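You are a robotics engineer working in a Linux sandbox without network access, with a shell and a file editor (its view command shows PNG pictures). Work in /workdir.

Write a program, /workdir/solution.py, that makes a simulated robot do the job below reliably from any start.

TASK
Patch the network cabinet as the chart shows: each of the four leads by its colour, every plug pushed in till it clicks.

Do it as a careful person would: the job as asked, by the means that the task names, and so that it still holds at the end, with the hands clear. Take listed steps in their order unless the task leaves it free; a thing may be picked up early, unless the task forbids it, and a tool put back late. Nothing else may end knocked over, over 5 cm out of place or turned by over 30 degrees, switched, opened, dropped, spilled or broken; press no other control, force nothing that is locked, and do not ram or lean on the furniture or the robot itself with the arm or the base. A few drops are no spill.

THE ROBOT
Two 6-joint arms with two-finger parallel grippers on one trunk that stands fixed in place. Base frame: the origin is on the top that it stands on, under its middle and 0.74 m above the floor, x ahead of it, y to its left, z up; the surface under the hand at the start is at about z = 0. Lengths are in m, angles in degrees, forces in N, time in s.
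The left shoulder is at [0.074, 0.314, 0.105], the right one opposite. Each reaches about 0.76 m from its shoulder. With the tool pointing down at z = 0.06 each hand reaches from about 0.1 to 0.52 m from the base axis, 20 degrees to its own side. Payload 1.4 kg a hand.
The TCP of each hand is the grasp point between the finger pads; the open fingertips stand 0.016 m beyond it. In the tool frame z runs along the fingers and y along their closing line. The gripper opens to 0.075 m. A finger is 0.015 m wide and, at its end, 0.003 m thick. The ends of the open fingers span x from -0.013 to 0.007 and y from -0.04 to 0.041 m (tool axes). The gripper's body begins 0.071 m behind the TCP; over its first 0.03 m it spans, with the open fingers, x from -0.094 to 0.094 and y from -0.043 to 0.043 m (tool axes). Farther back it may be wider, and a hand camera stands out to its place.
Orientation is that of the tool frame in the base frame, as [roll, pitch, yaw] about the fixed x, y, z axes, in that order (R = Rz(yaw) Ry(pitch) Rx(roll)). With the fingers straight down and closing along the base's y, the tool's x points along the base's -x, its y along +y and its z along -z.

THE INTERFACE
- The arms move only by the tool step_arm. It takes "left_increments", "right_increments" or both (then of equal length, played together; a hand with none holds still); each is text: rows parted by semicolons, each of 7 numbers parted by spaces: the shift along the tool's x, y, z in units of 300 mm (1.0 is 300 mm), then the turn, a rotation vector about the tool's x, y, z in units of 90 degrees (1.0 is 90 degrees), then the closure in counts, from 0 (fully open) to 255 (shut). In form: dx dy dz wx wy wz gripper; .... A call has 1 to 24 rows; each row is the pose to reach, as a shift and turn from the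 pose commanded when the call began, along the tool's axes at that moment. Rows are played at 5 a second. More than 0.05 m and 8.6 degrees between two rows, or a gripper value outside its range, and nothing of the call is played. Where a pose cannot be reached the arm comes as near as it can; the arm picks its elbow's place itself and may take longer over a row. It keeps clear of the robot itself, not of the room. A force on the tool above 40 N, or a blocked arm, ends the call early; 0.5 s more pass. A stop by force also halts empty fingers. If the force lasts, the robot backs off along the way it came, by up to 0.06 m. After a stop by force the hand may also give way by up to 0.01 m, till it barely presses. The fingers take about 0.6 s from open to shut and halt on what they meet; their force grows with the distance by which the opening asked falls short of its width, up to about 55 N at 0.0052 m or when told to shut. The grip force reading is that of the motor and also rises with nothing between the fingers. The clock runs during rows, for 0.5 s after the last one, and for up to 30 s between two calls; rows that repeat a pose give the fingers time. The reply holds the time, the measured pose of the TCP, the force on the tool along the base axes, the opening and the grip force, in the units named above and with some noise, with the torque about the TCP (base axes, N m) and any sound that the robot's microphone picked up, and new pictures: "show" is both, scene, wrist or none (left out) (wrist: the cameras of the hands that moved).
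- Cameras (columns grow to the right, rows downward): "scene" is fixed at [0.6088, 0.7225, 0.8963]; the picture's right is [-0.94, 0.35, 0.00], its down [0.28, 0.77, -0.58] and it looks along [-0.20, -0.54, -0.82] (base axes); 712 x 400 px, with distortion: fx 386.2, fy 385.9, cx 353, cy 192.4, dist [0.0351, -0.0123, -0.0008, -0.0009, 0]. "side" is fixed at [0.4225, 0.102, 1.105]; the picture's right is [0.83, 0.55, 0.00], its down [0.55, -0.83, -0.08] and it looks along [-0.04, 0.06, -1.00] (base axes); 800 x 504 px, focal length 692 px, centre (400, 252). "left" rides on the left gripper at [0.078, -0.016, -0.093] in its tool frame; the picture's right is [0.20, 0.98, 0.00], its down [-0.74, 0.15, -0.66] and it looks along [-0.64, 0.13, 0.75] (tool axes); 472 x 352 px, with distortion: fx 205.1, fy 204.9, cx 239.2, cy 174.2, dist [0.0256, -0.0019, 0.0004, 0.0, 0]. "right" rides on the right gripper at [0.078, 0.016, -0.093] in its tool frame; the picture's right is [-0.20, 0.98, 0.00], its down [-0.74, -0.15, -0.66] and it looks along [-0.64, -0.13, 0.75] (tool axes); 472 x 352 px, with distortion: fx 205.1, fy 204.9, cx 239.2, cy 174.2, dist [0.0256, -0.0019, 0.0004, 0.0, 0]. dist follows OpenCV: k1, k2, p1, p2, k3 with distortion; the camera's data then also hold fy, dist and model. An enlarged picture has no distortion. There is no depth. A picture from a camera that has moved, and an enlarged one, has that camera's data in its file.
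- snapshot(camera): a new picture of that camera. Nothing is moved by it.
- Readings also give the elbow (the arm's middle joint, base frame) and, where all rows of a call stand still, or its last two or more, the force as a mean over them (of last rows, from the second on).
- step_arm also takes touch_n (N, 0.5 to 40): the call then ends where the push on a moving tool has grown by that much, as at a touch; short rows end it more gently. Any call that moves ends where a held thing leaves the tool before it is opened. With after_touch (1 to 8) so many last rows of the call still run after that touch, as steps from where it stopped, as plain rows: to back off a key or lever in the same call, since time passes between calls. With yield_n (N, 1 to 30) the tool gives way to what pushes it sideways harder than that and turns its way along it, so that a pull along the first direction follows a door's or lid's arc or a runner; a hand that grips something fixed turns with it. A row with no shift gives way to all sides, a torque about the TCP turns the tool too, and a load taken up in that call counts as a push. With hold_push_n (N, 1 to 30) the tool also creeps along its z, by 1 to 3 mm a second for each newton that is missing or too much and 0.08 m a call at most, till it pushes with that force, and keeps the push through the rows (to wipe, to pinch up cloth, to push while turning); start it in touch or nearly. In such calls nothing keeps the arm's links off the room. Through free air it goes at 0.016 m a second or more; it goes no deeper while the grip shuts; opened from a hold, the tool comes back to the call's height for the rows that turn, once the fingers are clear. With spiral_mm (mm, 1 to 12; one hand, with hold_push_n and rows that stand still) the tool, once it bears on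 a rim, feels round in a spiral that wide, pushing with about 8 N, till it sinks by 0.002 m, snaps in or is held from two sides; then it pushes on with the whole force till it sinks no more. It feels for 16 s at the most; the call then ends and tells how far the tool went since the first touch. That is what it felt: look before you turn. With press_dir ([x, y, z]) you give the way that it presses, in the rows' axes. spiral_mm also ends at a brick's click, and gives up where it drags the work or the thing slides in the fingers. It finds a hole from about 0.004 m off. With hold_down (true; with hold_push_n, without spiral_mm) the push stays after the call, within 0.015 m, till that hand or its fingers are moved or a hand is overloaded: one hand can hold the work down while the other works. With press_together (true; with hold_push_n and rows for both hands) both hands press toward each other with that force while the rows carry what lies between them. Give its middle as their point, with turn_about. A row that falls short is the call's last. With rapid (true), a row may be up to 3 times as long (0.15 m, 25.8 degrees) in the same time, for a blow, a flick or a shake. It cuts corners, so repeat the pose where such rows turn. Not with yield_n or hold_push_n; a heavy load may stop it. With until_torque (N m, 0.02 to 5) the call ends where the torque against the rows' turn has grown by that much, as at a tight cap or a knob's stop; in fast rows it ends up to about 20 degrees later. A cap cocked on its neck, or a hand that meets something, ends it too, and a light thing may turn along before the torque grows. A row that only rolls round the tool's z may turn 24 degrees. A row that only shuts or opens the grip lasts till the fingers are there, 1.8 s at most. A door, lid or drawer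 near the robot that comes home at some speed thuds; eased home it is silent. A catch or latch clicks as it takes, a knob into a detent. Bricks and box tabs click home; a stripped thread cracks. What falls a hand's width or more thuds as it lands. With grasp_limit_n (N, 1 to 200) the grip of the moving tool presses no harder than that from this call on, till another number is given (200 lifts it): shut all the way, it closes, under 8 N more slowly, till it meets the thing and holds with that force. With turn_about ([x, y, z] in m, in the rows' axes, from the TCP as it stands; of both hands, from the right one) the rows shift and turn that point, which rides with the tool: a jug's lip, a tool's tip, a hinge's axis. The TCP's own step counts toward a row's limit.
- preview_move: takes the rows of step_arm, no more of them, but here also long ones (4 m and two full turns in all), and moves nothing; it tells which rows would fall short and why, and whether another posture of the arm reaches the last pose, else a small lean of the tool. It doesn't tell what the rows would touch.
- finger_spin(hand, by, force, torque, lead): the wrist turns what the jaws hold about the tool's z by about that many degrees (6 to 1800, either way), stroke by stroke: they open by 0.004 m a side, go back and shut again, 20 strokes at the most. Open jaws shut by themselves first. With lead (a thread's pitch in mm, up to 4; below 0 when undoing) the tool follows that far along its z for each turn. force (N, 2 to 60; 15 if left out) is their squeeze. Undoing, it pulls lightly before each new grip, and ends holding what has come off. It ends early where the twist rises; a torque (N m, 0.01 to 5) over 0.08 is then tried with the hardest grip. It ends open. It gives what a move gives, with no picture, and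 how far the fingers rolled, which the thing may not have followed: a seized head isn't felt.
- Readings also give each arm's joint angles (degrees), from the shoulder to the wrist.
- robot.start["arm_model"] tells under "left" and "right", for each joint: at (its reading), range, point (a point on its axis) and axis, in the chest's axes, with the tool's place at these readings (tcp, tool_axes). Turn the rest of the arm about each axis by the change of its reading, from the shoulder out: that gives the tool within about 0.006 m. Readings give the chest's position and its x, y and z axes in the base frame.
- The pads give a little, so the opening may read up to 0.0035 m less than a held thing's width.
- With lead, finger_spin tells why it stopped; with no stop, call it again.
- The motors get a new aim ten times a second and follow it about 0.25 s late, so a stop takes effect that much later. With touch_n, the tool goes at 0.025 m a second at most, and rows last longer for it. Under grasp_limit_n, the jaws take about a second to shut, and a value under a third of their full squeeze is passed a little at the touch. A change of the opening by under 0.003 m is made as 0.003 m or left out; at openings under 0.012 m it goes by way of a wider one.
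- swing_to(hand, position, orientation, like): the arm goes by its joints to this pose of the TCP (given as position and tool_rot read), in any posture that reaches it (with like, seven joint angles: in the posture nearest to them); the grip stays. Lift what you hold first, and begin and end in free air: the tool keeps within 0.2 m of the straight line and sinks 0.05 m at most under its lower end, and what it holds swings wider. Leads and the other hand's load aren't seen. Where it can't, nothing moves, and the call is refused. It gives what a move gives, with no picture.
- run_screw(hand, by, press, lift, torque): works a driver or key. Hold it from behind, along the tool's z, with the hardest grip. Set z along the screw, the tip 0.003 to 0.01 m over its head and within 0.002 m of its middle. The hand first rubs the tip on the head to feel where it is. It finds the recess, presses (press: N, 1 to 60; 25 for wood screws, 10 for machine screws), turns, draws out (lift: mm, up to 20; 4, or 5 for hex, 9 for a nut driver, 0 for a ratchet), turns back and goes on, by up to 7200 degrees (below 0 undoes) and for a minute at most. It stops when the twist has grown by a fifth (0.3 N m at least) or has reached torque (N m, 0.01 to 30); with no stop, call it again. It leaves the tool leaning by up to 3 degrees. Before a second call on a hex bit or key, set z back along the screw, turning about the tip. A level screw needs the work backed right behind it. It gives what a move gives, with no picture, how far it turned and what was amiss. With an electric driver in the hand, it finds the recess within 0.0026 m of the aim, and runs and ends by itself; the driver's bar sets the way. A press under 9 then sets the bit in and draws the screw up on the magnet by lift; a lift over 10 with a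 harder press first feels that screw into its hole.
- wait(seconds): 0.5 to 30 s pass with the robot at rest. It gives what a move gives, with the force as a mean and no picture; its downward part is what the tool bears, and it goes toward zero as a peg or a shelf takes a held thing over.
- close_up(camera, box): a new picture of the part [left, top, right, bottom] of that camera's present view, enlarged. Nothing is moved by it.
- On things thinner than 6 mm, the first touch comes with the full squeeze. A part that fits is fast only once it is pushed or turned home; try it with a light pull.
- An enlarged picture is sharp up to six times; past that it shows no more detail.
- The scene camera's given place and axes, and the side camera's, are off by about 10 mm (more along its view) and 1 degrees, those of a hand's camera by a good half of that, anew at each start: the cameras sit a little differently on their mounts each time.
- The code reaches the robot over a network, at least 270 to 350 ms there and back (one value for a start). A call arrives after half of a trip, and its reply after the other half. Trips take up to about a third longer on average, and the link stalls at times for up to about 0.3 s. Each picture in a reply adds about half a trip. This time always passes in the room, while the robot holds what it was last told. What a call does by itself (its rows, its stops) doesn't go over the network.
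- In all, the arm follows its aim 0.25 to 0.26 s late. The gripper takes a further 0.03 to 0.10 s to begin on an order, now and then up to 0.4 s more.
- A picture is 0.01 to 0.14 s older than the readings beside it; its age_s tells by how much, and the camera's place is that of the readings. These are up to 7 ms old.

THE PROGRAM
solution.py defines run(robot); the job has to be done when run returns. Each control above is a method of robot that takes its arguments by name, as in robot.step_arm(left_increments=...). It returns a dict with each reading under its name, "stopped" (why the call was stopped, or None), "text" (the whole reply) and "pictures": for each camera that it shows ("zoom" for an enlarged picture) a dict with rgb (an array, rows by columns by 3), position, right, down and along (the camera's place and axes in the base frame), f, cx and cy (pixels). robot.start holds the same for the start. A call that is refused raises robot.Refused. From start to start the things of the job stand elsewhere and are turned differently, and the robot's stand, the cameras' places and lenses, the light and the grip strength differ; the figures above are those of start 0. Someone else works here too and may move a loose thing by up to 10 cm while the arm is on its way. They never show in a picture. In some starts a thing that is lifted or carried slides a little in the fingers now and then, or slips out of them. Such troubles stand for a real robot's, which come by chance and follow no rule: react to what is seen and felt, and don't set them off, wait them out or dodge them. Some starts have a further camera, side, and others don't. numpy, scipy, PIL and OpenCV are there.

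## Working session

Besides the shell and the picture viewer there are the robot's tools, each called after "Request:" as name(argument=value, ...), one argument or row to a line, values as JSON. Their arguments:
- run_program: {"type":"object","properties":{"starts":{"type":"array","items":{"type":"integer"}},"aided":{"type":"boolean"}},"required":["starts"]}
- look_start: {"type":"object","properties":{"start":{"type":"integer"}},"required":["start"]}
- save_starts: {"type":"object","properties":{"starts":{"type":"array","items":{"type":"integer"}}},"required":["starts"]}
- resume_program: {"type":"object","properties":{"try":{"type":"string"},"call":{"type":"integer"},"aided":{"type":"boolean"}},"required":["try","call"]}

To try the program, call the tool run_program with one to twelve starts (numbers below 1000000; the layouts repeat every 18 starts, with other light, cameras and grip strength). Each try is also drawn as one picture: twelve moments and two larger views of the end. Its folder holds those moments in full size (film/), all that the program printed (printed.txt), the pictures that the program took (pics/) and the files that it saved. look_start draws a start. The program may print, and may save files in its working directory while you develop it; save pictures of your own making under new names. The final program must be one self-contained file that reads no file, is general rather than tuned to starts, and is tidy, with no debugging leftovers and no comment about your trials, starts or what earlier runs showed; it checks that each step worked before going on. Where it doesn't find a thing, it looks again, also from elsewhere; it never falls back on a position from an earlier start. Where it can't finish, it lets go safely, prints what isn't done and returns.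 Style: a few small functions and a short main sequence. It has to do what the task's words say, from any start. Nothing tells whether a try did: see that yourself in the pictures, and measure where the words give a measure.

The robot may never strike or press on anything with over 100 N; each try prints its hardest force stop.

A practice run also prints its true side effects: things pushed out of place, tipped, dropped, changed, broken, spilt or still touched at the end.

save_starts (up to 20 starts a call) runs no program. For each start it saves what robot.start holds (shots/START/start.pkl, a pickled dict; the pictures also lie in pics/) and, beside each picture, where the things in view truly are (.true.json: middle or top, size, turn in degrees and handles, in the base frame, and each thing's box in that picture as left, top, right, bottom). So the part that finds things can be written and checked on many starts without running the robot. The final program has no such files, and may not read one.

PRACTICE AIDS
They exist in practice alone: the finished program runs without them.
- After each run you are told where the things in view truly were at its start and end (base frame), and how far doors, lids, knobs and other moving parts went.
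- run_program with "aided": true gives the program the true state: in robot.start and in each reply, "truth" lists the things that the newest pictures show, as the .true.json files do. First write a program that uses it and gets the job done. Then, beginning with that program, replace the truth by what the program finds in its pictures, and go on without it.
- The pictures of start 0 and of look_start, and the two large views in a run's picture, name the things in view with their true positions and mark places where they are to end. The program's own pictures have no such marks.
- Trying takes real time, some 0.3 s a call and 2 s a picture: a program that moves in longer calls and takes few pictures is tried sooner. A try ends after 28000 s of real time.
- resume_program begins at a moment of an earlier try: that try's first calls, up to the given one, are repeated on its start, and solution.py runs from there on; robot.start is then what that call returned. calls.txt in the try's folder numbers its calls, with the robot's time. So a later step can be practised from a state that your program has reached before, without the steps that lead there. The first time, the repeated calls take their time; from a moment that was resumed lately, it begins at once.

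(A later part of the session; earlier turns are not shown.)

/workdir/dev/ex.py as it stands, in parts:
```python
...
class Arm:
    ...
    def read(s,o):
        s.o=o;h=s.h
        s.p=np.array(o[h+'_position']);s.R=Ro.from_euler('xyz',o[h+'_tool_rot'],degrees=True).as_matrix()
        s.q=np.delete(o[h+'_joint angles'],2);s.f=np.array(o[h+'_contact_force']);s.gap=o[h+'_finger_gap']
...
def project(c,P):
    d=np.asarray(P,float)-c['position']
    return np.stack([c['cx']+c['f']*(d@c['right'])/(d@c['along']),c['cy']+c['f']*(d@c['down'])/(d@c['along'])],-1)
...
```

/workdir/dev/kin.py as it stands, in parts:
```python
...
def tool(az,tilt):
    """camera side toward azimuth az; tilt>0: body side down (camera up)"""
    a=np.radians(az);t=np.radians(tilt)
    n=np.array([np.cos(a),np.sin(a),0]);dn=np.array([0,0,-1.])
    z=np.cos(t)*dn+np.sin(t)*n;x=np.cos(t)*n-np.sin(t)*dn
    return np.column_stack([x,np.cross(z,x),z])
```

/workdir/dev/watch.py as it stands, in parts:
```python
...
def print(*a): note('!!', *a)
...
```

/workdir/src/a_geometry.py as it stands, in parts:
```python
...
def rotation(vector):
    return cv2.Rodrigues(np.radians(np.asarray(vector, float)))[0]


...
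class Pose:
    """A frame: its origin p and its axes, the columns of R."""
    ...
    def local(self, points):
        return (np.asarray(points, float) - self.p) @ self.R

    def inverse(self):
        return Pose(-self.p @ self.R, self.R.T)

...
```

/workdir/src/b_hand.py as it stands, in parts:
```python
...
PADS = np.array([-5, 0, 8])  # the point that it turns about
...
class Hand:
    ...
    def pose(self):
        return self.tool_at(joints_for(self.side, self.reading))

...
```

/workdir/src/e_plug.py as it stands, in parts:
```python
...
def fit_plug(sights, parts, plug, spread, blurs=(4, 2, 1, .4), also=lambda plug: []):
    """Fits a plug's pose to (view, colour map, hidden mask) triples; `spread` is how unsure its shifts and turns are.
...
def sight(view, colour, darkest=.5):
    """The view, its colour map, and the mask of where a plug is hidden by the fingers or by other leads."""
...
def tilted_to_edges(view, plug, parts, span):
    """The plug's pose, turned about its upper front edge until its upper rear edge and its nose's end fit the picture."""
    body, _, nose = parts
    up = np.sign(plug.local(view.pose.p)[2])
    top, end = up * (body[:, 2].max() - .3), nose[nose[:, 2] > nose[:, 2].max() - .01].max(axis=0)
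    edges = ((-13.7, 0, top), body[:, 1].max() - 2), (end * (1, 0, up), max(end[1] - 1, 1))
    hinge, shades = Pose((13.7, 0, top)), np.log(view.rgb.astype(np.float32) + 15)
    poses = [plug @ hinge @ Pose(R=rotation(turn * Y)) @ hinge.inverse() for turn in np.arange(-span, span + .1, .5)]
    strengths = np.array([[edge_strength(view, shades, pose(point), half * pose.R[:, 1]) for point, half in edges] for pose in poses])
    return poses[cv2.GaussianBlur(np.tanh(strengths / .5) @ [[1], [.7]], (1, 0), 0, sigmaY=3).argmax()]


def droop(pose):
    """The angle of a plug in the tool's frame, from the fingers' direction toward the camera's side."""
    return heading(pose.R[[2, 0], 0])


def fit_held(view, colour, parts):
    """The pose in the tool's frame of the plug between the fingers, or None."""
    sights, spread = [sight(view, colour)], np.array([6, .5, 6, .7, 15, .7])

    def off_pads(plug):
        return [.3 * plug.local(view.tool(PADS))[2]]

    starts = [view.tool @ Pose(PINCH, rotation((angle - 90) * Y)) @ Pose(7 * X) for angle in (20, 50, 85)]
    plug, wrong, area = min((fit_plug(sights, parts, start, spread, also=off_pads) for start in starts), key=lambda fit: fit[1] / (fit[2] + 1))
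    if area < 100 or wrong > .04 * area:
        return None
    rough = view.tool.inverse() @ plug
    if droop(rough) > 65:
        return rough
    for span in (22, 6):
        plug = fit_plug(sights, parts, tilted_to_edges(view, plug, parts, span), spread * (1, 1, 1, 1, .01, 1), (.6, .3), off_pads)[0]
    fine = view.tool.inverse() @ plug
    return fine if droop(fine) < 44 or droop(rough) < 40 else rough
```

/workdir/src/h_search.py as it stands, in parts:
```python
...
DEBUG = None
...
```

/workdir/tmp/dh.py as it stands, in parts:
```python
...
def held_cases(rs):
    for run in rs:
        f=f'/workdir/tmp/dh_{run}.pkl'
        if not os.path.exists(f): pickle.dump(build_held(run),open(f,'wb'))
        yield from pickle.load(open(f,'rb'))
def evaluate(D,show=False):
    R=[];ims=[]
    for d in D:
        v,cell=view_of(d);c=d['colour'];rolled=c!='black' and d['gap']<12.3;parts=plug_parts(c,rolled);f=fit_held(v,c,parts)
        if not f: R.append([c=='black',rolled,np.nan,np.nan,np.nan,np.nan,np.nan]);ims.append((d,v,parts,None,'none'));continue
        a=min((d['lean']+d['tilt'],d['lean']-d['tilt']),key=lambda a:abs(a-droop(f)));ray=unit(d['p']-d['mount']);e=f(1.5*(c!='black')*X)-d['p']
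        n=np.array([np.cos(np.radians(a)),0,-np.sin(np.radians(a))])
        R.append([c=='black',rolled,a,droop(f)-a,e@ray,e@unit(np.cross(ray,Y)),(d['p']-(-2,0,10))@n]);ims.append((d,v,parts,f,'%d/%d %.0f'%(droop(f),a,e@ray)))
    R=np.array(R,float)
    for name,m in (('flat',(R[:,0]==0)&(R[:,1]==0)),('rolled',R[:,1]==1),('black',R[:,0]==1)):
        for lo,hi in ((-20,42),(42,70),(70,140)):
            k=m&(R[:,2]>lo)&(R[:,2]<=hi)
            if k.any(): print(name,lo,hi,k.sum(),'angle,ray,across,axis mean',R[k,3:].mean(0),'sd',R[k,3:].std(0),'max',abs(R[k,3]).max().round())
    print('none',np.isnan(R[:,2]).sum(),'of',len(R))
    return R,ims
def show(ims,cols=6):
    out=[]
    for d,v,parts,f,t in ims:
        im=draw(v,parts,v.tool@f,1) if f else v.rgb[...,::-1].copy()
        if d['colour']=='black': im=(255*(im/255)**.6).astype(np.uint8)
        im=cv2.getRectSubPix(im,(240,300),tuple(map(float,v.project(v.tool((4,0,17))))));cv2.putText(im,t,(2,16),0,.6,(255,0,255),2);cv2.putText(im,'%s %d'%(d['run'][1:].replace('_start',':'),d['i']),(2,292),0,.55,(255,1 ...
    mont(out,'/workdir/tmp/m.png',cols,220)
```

```bash
cd /workdir && python3 - <<'E'
p='src/e_plug.py';s=open(p).read()
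s=s.replace('''    """The plug's pose, turned about its upper front edge until its upper rear edge and its nose's end fit the picture."""''','''    """Turns the plug about its upper front edge until its upper rear edge and its nose's end fit; gives how well, and the pose."""''')
s=s.replace("""    return poses[cv2.GaussianBlur(np.tanh(strengths / .5) @ [[1], [.7]], (1, 0), 0, sigmaY=3).argmax()]
""","""    scores = cv2.GaussianBlur(np.tanh(strengths / .5) @ [[1], [.7]], (1, 0), 0, sigmaY=3)
    return scores.max(), poses[scores.argmax()]
""")
s=s.replace("""    top, end = up * (body[:, 2].max() - .3), nose[nose[:, 2] > nose[:, 2].max() - .01].max(axis=0)
    edges = ((-13.7, 0, top), body[:, 1].max() - 2), (end * (1, 0, up), max(end[1] - 1, 1))
""","""    top, ahead = up * (body[:, 2].max() - .3), view.project(plug(X)) - view.project(plug.p)
    end = nose[(view.project(plug(nose * (1, 0, 1))) @ ahead).argmax()]
    edges = ((-13.7, 0, top), body[:, 1].max() - 2), (end * (1, 0, 1), max(abs(end[1]) - 1, 1))
""")
a=s.index("def fit_held(")
s=s[:a]+'''def fit_held(view, colour, parts):
    """The pose in the tool's frame of the plug between the fingers, or None."""
    sights, spread, fits = [sight(view, colour)], np.array([6, .5, 6, .7, .15, .7]), []

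    def off_pads(plug):
        return [.3 * plug.local(view.tool(PADS))[2]]

    for angle in range(0, 113, 14):
        start = view.tool @ Pose(PADS, rotation((angle - 90) * Y)) @ Pose(7 * X)
        plug, wrong, area = fit_plug(sights, parts, start, spread, (4, 1.5, .5), off_pads)
        score, plug = tilted_to_edges(view, plug, parts, 9)
        fits.append((score - KW * wrong / (area + 1) - (off_pads(plug)[0] / KP) ** 2 - (area < 100), plug))
        if DEBUG is not None: DEBUG.append((angle, droop(view.tool.inverse() @ plug), score, wrong / (area + 1), off_pads(plug)[0] / .3))
    plug = fit_plug(sights, parts, max(fits, key=lambda fit: fit[0])[1], spread, (1, .4), off_pads)[0]
    plug, wrong, area = fit_plug(sights, parts, tilted_to_edges(view, plug, parts, 5)[1], spread, (.6, .3), off_pads)
    return view.tool.inverse() @ plug if area > 100 and wrong < .04 * area else None
KW = 40; KP = 4
'''
open(p,'w').write(s)
E
cat > tmp/t34.py <<'E'
exec(open('/workdir/tmp/dh.py').read())
D=list(held_cases(['025_start1','025_start2','025_start5','025_start13','029_start0','031_start0','033_start0','034_start0']))
D=[d for d in D if d['colour']=='black']+[d for d in D if d['colour']!='black'][::2]
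import time;t0=time.time()
for a in sys.argv[1:]:
    exec(a);print(a);R,ims=evaluate(D)
print((time.time()-t0)/len(D))
k=np.argsort(-np.nan_to_num(abs(R[:,3]),nan=99));show([ims[i] for i in k[:6]])
E
export OMP_NUM_THREADS=1 OPENBLAS_NUM_THREADS=1; python3 tmp/t34.py "KW=100" > tmp/o1 & sleep 20; python3 tmp/t34.py "KW=40" >tmp/o2; wait; sed 's/angle,ray,across,axis//' tmp/o1 tmp/o2
```

```text
KW=100
flat -20 42 20  mean [-6.   2.  -0.6 -3.8] sd [11.8  2.5  1.6  1.8] max 34.0
flat 42 70 9  mean [-2.4  3.6 -0.1  3.3] sd [3.6 2.  0.8 3.6] max 8.0
flat 70 140 15  mean [ 1.2  0.5 -0.5  2.1] sd [2.7 1.6 1.1 1.3] max 10.0
rolled -20 42 10  mean [-11.9   3.2  -1.9  -3.7] sd [18.8  5.8  2.1  2.4] max 42.0
rolled 42 70 2  mean [11.9  2.  -1.8  1.6] sd [4.4 0.3 0.3 1. ] max 16.0
rolled 70 140 7  mean [0.9 3.9 0.2 4.8] sd [2.9 1.6 2.7 2.1] max 5.0
black -20 42 5  mean [-2.2  9.9 -2.4 -0.2] sd [5.7 7.1 2.8 2. ] max 10.0
black 70 140 8  mean [0.3 3.4 0.3 1.4] sd [2.3 2.9 0.8 1.8] max 4.0
none 2 of 79
1.0217636506768721
KW=40
flat -20 42 20  mean [ 0.4  0.6  0.2 -3.8] sd [3.5 1.6 0.7 1.8] max 14.0
flat 42 70 9  mean [-2.4  3.6 -0.1  3.3] sd [3.6 2.  0.8 3.6] max 8.0
flat 70 140 15  mean [ 0.4  0.9 -0.4  2.1] sd [1.6 1.1 1.1 1.3] max 3.0
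rolled -20 42 10  mean [-12.    3.1  -1.8  -3.7] sd [18.8  5.9  2.1  2.4] max 42.0
rolled 42 70 3  mean [10.3  2.  -1.6  0.9] sd [4.2 0.2 0.3 1.3] max 16.0
rolled 70 140 7  mean [0.9 3.9 0.2 4.8] sd [2.9 1.6 2.7 2.1] max 5.0
black -20 42 5  mean [-4.7  7.2 -1.2 -0.9] sd [4.8 6.9 2.6 1.9] max 10.0
black 70 140 8  mean [1.6 3.4 0.3 1.4] sd [3.8 3.  0.9 1.8] max 10.0
none 2 of 79
0.992355651493314
```

View /workdir/tmp/m.png

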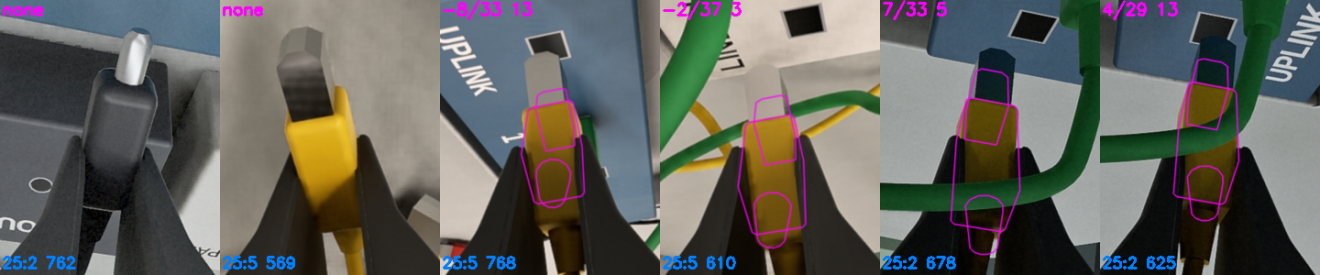

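```bash
cd /workdir; ls; ls src dev tmp | head -150; wc -l src/*.py dev/*.py
```

```text
bak
dev
pics
runs
shots
solution.py
src
start0
tmp
dev:
aid.py
e1.py
e2.py
e3.py
e4.py
e5.py
e6.py
e7.py
ex.py
hook.py
kin.py
last.sh
logs.py
mk.sh
off.py
restore.py
s1.py
s2.py
s3.py
s4.py
s5.py
truth.py
vis0.py
watch.py
x1.py
x2.py
x3.py
x4.py
x5.py
x6.py
x7.py
x8.py

src:
a_geometry.py
b_hand.py
c_cabinet.py
d_calibrate.py
e_plug.py
f_room.py
g_survey.py
h_search.py
i_handle.py
j_plug_in.py
y_main.py

tmp:
armdata.pkl
at.py
cal1.py
cal2.py
cal3.py
cal4.py
dh.py
dh_025_start1.pkl
dh_025_start13.pkl
dh_025_start2.pkl
dh_025_start5.pkl
dh_029_start0.pkl
dh_031_start0.pkl
dh_033_start0.pkl
dh_034_start0.pkl
ds.py
ds_024_start13.pkl
ds_024_start2.pkl
ds_024_start5.pkl
ds_025_start5.pkl
ds_029_start0.pkl
f2.py
f3.py
feas.py
fi.py
h_handle_old.py
kin0.py
lg.py
m.png
m2.png
mont.py
nt.sh
o1
o2
obs.pkl
obs2.pkl
old
pnp.py
pv.py
r1.py
r_014_left.png
r_016_zoom.png
r_017_left.png
r_018_zoom.png
r_019_left.png
r_021_zoom.png
r_022_left.png
r_023_zoom.png
r_024_left.png
r_026_zoom.png
r_027_left.png
r_028_zoom.png
r_029_left.png
r_030_zoom.png
r_032_left.png
r_033_zoom.png
sheet.py
sheet0.png
sheet1.png
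sheet2.png
sheet2.py
t1.py
t10.py
t11.py
t12.py
t13.py
t14.py
t15.py
t16.py
t17.py
t2.py
t20.py
t21.py
t22.py
t23.py
t24.py
t25.py
t26.py
t27.py
t28.py
t29.py
t3.py
t30.py
t31.py
t32.py
t33.py
t34.py
t35.py
t36.py
t37.py
t4.py
t5.py
t6.py
t7.py
t8.py
t9.py
tx.py
   193 src/a_geometry.py
   154 src/b_hand.py
   130 src/c_cabinet.py
   118 src/d_calibrate.py
   136 src/e_plug.py
   109 src/f_room.py
   102 src/g_survey.py
   118 src/h_search.py
   181 src/i_handle.py
   108 src/j_plug_in.py
    44 src/y_main.py
    55 dev/aid.py
    27 dev/e1.py
    34 dev/e2.py
    41 dev/e3.py
    22 dev/e4.py
    24 dev/e5.py
    23 dev/e6.py
    15 dev/e7.py
    55 dev/ex.py
    20 dev/hook.py
    45 dev/kin.py
     7 dev/logs.py
    48 dev/off.py
    19 dev/restore.py
    14 dev/s1.py
    11 dev/s2.py
    12 dev/s3.py
    34 dev/s4.py
     8 dev/s5.py
     7 dev/truth.py
    19 dev/vis0.py
    61 dev/watch.py
    14 dev/x1.py
    10 dev/x2.py
    16 dev/x3.py
     6 dev/x4.py
     6 dev/x5.py
    17 dev/x6.py
     1 dev/x7.py
    21 dev/x8.py
  2085 total
```

```bash
cd /workdir; cat src/a_geometry.py src/b_hand.py
```

```text
"""Patches the network cabinet as its chart shows.

The arm that faces the cabinet does the work and sees with its hand camera. It takes each plug
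from the table with a light grip, turns it nose down between the fingers against the back of the
switch, lines it up over its socket and pushes it in until it clicks.

Lengths are in mm and angles in degrees. The cabinet's frame has u along the rows of sockets, v
from the switch toward the panel and z up from the table.
"""
import re
from itertools import islice, product

import cv2
import numpy as np
from scipy.optimize import least_squares

X, Y, Z = np.eye(3)


class Trouble(Exception):
    """A step has not worked."""


# ------------------------------------------------------------------ geometry

def rotation(vector):
    return cv2.Rodrigues(np.radians(np.asarray(vector, float)))[0]


def turn_of(matrix):
    return np.degrees(cv2.Rodrigues(matrix)[0].ravel())


def unit(vector):
    return vector / np.linalg.norm(vector)


def heading(vector):
    return np.degrees(np.arctan2(vector[1], vector[0]))


def wrap(angle):
    return (angle + 180) % 360 - 180


class Pose:
    """A frame: its origin p and its axes, the columns of R."""

    def __init__(self, p=(0, 0, 0), R=np.eye(3)):
        self.p, self.R = np.asarray(p, float), R

    def __call__(self, points):
        return np.asarray(points, float) @ self.R.T + self.p

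    def __matmul__(self, other):
        return Pose(self(other.p), self.R @ other.R)

    def __add__(self, shift):
        return Pose(self.p + shift, self.R)

    def local(self, points):
        return (np.asarray(points, float) - self.p) @ self.R

    def inverse(self):
        return Pose(-self.p @ self.R, self.R.T)

    def toward(self, other, part):
        return Pose(self.p + part * (other.p - self.p), self.R @ rotation(part * turn_of(self.R.T @ other.R)))

    def apart(self, other):
        return np.linalg.norm(other.p - self.p), np.linalg.norm(turn_of(self.R.T @ other.R))


def upright(x, y, yaw, z=0):
    return Pose((x, y, z), rotation(yaw * Z))


def tool_axes(facing, lean):
    """The fingers point down, the camera is on the side `facing`, and the hand leans to that side."""
    return rotation(facing * Z) @ rotation(lean * Y) @ np.diag([1., -1., -1.])


# ------------------------------------------------------------------ the arm's links

SHOULDER = {'left': np.array([60., 300., 105.]), 'right': np.array([60., -300., 105.])}
LOWEST = np.array([-145., -88., 2., -88., 2., -118.])
HIGHEST = np.array([145., 118., 175., 88., 178., 118.])
BENT = np.array([0, 0, 30, 0, 0, 0])  # the elbow stays this far from its limit, so that there is reach to spare
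FLANGE = np.array([[0., 0., 1.], [0., 1., 0.], [-1., 0., 0.]])


def forward(side, q):
    """The tool's pose at these joint angles, and the frame of the wrist's second joint."""
    R = rotation(q[0] * Z)
    p = SHOULDER[side] + 20 * R[:, 0]
    for angle, link in ((q[1], (0, 0, 264)), (q[2] - 90, (245, 0, 60)), (q[3], (74, 0, 0))):
        R = R @ rotation(angle * Y)
        p = p + R @ link
    wrist = Pose(p, R)
    R = R @ rotation((90 - q[4]) * Z) @ rotation(q[5] * X)
    return Pose(p + R @ (166.3, 0, -44), R @ FLANGE), wrist


def joints_for(side, pose):
    """The joint angles that put the tool at this pose; beyond its length the arm stretches toward it."""
    wrist = pose((-44, 0, -166.3)) - SHOULDER[side]
    swivel = heading(wrist)
    along = rotation(-swivel * Z) @ pose.R[:, 2]
    pitch = (np.arctan2(-along[2], along[0]) + np.pi / 2) % (2 * np.pi) - np.pi / 2
    yaw = np.degrees(np.arcsin(np.clip(along[1], -1, 1)))
    out = np.hypot(wrist[0], wrist[1]) - 20 - 74 * np.cos(pitch)
    up = wrist[2] + 74 * np.sin(pitch)
    upper, fore = 264, np.hypot(245, 60)
    cosine = np.clip((out ** 2 + up ** 2 - upper ** 2 - fore ** 2) / (2 * upper * fore), -1, 1)
    bend = np.arccos(cosine)
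    shoulder = np.degrees(np.arctan2(out, up) - np.arctan2(fore * np.sin(bend), upper + fore * cosine))
    elbow, pitch = np.degrees(bend + np.arctan2(60, 245)), np.degrees(pitch)
    roll = (rotation(swivel * Z) @ rotation(pitch * Y) @ rotation(yaw * Z)).T @ pose.R @ FLANGE.T
    return np.array([swivel, shoulder, elbow, pitch - shoulder - elbow + 90, 90 - yaw, heading(roll[1:, 1])])


# ------------------------------------------------------------------ pictures

def camera_pose(picture):
    axes = np.column_stack([picture['right'], picture['down'], picture['along']])
    left, _, right = np.linalg.svd(axes)
    return Pose(1000 * np.asarray(picture['position']), left @ right)


class View:
    """A hand camera's picture without distortion, with the joint readings and the camera's best-known pose."""

    def __init__(self, hand, picture):
        self.f = picture['f']
        self.centre = np.array([picture['cx'], picture['cy']]) - .5
        self.rgb = np.ascontiguousarray(picture['rgb'])
        if picture.get('dist') is not None:
            lens = np.array([[self.f, 0, self.centre[0]], [0, picture['fy'], self.centre[1]], [0, 0, 1]])
            plain = np.array([[self.f, 0, self.centre[0]], [0, self.f, self.centre[1]], [0, 0, 1]])
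            maps = cv2.initUndistortRectifyMap(lens, np.asarray(picture['dist'], float), None, plain,
                                               self.rgb.shape[1::-1], cv2.CV_32FC1)
            self.rgb = cv2.remap(self.rgb, *maps, cv2.INTER_CUBIC, borderMode=cv2.BORDER_REPLICATE)
        self.size = np.array(self.rgb.shape[1::-1])
        self.q = joints_for(hand.side, camera_pose(picture) @ hand.given_mount.inverse())
        self.hand, self.gap, self.play = hand, hand.gap, np.zeros(6)
        self.place()

    def place(self):
        self.tool = self.hand.tool_at(self.q + self.play)
        self.pose = self.tool @ self.hand.mount

    def project(self, points, pose=None):
        local = (pose or self.pose).local(points)
        return self.centre + self.f * local[..., :2] / np.maximum(local[..., 2:], 1)

    def shows(self, points, border=0):
        pixels = self.project(points)
        return np.all((pixels >= border) & (pixels < self.size - 1 - border), axis=-1)

    def ray(self, pixel):
        return self.pose.R @ unit(np.append(np.asarray(pixel) - self.centre, self.f))

    def sample(self, image, points):
        pixels = self.project(points).astype(np.float32)
        return cv2.remap(image, pixels[..., 0], pixels[..., 1], cv2.INTER_LINEAR)

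    def covered(self, shapes):
        """The mask of convex shapes, each given by its corners."""
        mask = np.zeros(self.rgb.shape[:2], np.uint8)
        for corners in shapes:
            if self.pose.local(corners)[:, 2].max() > 10:
                cv2.fillConvexPoly(mask, cv2.convexHull(np.clip(self.project(corners), -9e3, 9e3).astype(np.int32)), 1)
        return mask > 0

    def gripper(self, far_finger=True):
        near = np.sign(self.hand.mount.p[1])
        fingers = [(FINGER + (0, self.gap / 2, 0)) * (1, sign, 1) for sign in (near, -near)[:1 + far_finger]]
        return self.covered([self.tool(shape) for shape in (*fingers, block(-90, 8, -48, 48, -95, -63))])


def block(x0, x1, y0, y1, z0, z1):
    return np.array([(x, y, z) for x in (x0, x1) for y in (y0, y1) for z in (z0, z1)], float)


FINGER = np.vstack([block(-4, 4, -.5, 3.5, 16, 17), block(-95, 8, -1, 22, -65, -51)])


def grid(frame, half_x, half_y, step):
    """Points that cover a rectangle around a frame's origin, as rows (y) by columns (x)."""
    x, y = (step * np.arange(-round(half / step), round(half / step) + 1) for half in (half_x, half_y))
    return frame.p + x[None, :, None] * frame.R[:, 0] + y[:, None, None] * frame.R[:, 1]




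# ------------------------------------------------------------------ a hand

PINCH = np.array([-2, 0, 11])  # where the fingers hold a plug that they took from a surface
PADS = np.array([-5, 0, 8])  # the point that it turns about
FINGERTIPS = np.array([(0, -8, 10), (0, 8, 10)])
STIFFNESS = 1.2  # N for each mm by which the hand is held back from its aim


def closure_for(gap):
    return int(255 * (1 - gap / 75))


class Hand:
    """Moves one arm and takes its pictures. Poses are true ones; joint angles are those of the motors."""

    def __init__(self, robot, side):
        self.robot, self.side = robot, side
        self.base, self.offsets = Pose(), np.zeros(6)
        self.closure, self.clicked, self.load = 0, False, FINGERTIPS
        self.sag, self.adrift = 0 * Z, False  # how far the hand hangs below its aim; whether a stop has made the aim unsure
        self.read(robot.start)
        self.aim = self.reading
        self.whole = robot.start['pictures'][side]
        self.mount = self.given_mount = self.reading.inverse() @ camera_pose(self.whole)
        self.views = [View(self, self.whole)]

    def call(self, control, **arguments):
        try:
            return getattr(self.robot, control)(**arguments)
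        except self.robot.Refused as refusal:
            raise Trouble('the robot refuses: %s' % refusal)

    def read(self, reply):
        roll, pitch, yaw = reply[self.side + '_tool_rot']
        axes = rotation(yaw * Z) @ rotation(pitch * Y) @ rotation(roll * X)
        self.reading = Pose(1000 * np.array(reply[self.side + '_position']), axes)
        self.gap, self.squeeze = 1000 * reply[self.side + '_finger_gap'], reply[self.side + '_grip_force']
        self.force = np.array(reply[self.side + '_contact_force'])
        self.clicked |= bool(reply.get('heard')) and 'thud' not in str(reply['heard'])
        return reply

    def tool_at(self, q):
        return self.base @ forward(self.side, q + self.offsets)[0]

    def joints(self, pose):
        return joints_for(self.side, self.base.inverse() @ pose) - self.offsets

    @property
    def q(self):
        """The joint angles that the arm is meant to have."""
        return joints_for(self.side, self.aim + -self.sag)

    @property
    def target(self):
        return self.tool_at(self.q)

    @property
    def pose(self):
        return self.tool_at(joints_for(self.side, self.reading))

    def margin(self, pose):
        """How far the joints are from their limits at this pose; below 0 it is out of reach."""
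        q = self.joints(pose)
        return min((q - LOWEST - BENT).min(), (HIGHEST - q).min())

    def aim_for(self, q):
        q = joints_for(self.side, forward(self.side, q)[0] + self.sag)
        return forward(self.side, np.clip(q, LOWEST + .5, HIGHEST - .5))[0]

    def rows(self, path):
        """A list of joint angles as the argument of a move."""
        steps = [self.aim.inverse() @ self.aim_for(q) for q in path]
        rows = [' '.join('%.5f' % value for value in (*step.p / 300, *turn_of(step.R) / 90)) + ' %d' % self.closure for step in steps]
        return {self.side + '_increments': ';'.join(rows)}

    def follow(self, path, **options):
        """Plays a list of joint angles, one a row, and tells whether the move has run to its end."""
        for first in range(0, len(path), 24):
            part = [self.q] + path[first:first + 24]
            reply = self.read(self.call('step_arm', **self.rows(part[1:]), **options))
            short = re.search(r'as far as the arm can: row (\d+)', reply['text'])
            if reply['stopped'] or short:
                self.aim, self.adrift = self.reading, True
                if short:
                    self.swing(part[int(short[1]) - 1])
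                    raise Trouble('the arm would meet the robot itself')
                return False
            self.aim = self.aim_for(part[-1])
        return True

    def swing(self, q):
        """Goes to joint angles close by with a move that does not build on the last aim."""
        aim = self.aim_for(q)
        angles = heading(aim.R[2, [2, 1]]), -np.degrees(np.arcsin(aim.R[2, 0])), heading(aim.R[:, 0])
        self.read(self.call('swing_to', hand=self.side, position=(aim.p / 1000).tolist(),
                            orientation=np.array(angles).tolist(), like=np.insert(q, 2, 0).tolist()))
        self.aim, self.adrift = aim, False

    def reaches(self, path):
        """Whether the arm could go through a list of joint angles without meeting the robot itself."""
        count = len(path) // 24 + 1
        return not any('short: row' in self.call('preview_move', **self.rows(path[first::count]))['text'] for first in range(count))

    def trace(self, poses, **options):
        return self.follow([self.joints(pose) for pose in poses], **options)

    def line(self, goal, step=25, **options):
        return self.trace(straight(self.target, goal, step), **options)

    def settle(self, goal, within=.8, tries=4):
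        """Makes up for the soft joints until the tool is at the goal."""
        for _ in range(tries):
            pose, target = self.pose, self.target
            if np.linalg.norm(goal(PINCH) - pose(PINCH)) < within and pose.apart(goal)[1] < 1.5:
                return
            if pose.apart(target)[0] > 16:
                raise Trouble('the hand is held up by something')
            self.line(Pose(target.p + goal.p - pose.p, goal.R @ pose.R.T @ target.R))

    def ease(self):
        """Stops pressing down."""
        self.line(self.target + max(self.pose.p[2] - self.target.p[2], 0) * Z, 10)

    def grip(self, gap, force=200):
        self.closure = closure_for(gap)
        return self.follow([self.q] * 2, grasp_limit_n=force)

    def look(self, at=None, zoom=1):
        """The camera's whole picture, or the part around a point enlarged."""
        if at is None:
            self.views.append(View(self, self.call('snapshot', camera=self.side)['pictures'][self.side]))
            return self.views[-1]
        size = np.array(self.whole['rgb'].shape[1::-1])
        local = (self.pose @ self.mount).local(at)
        middle = np.array([self.whole['cx'], self.whole['cy']]) + self.whole['f'] * local[:2] / local[2]
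        corner = np.clip(middle - size / zoom / 2, 0, size - size / zoom)
        box = [float(value) for value in (*corner, *corner + size / zoom)]
        return View(self, self.call('close_up', camera=self.side, box=box)['pictures']['zoom'])


def straight(start, goal, step, turn=7):
    """Poses along a straight line, at most `step` and `turn` apart."""
    length, angle = start.apart(goal)
    count = int(max(length / step, angle / turn)) + 1
    return [start.toward(goal, (i + 1) / count) for i in range(count)]


def by_joints(side, start, goal, step=35, turn=7.5):
    """Joint angles evenly from start to goal, so close that the tool's poses are at most `step` and `turn` apart."""
    poses = [forward(side, q)[0] for q in np.linspace(start, goal, 9)]
    length, angle = 8 * np.max([a.apart(b) for a, b in zip(poses, poses[1:])], axis=0)
    return list(np.linspace(start, goal, int(max(length / step, angle / turn)) + 2)[1:])
```

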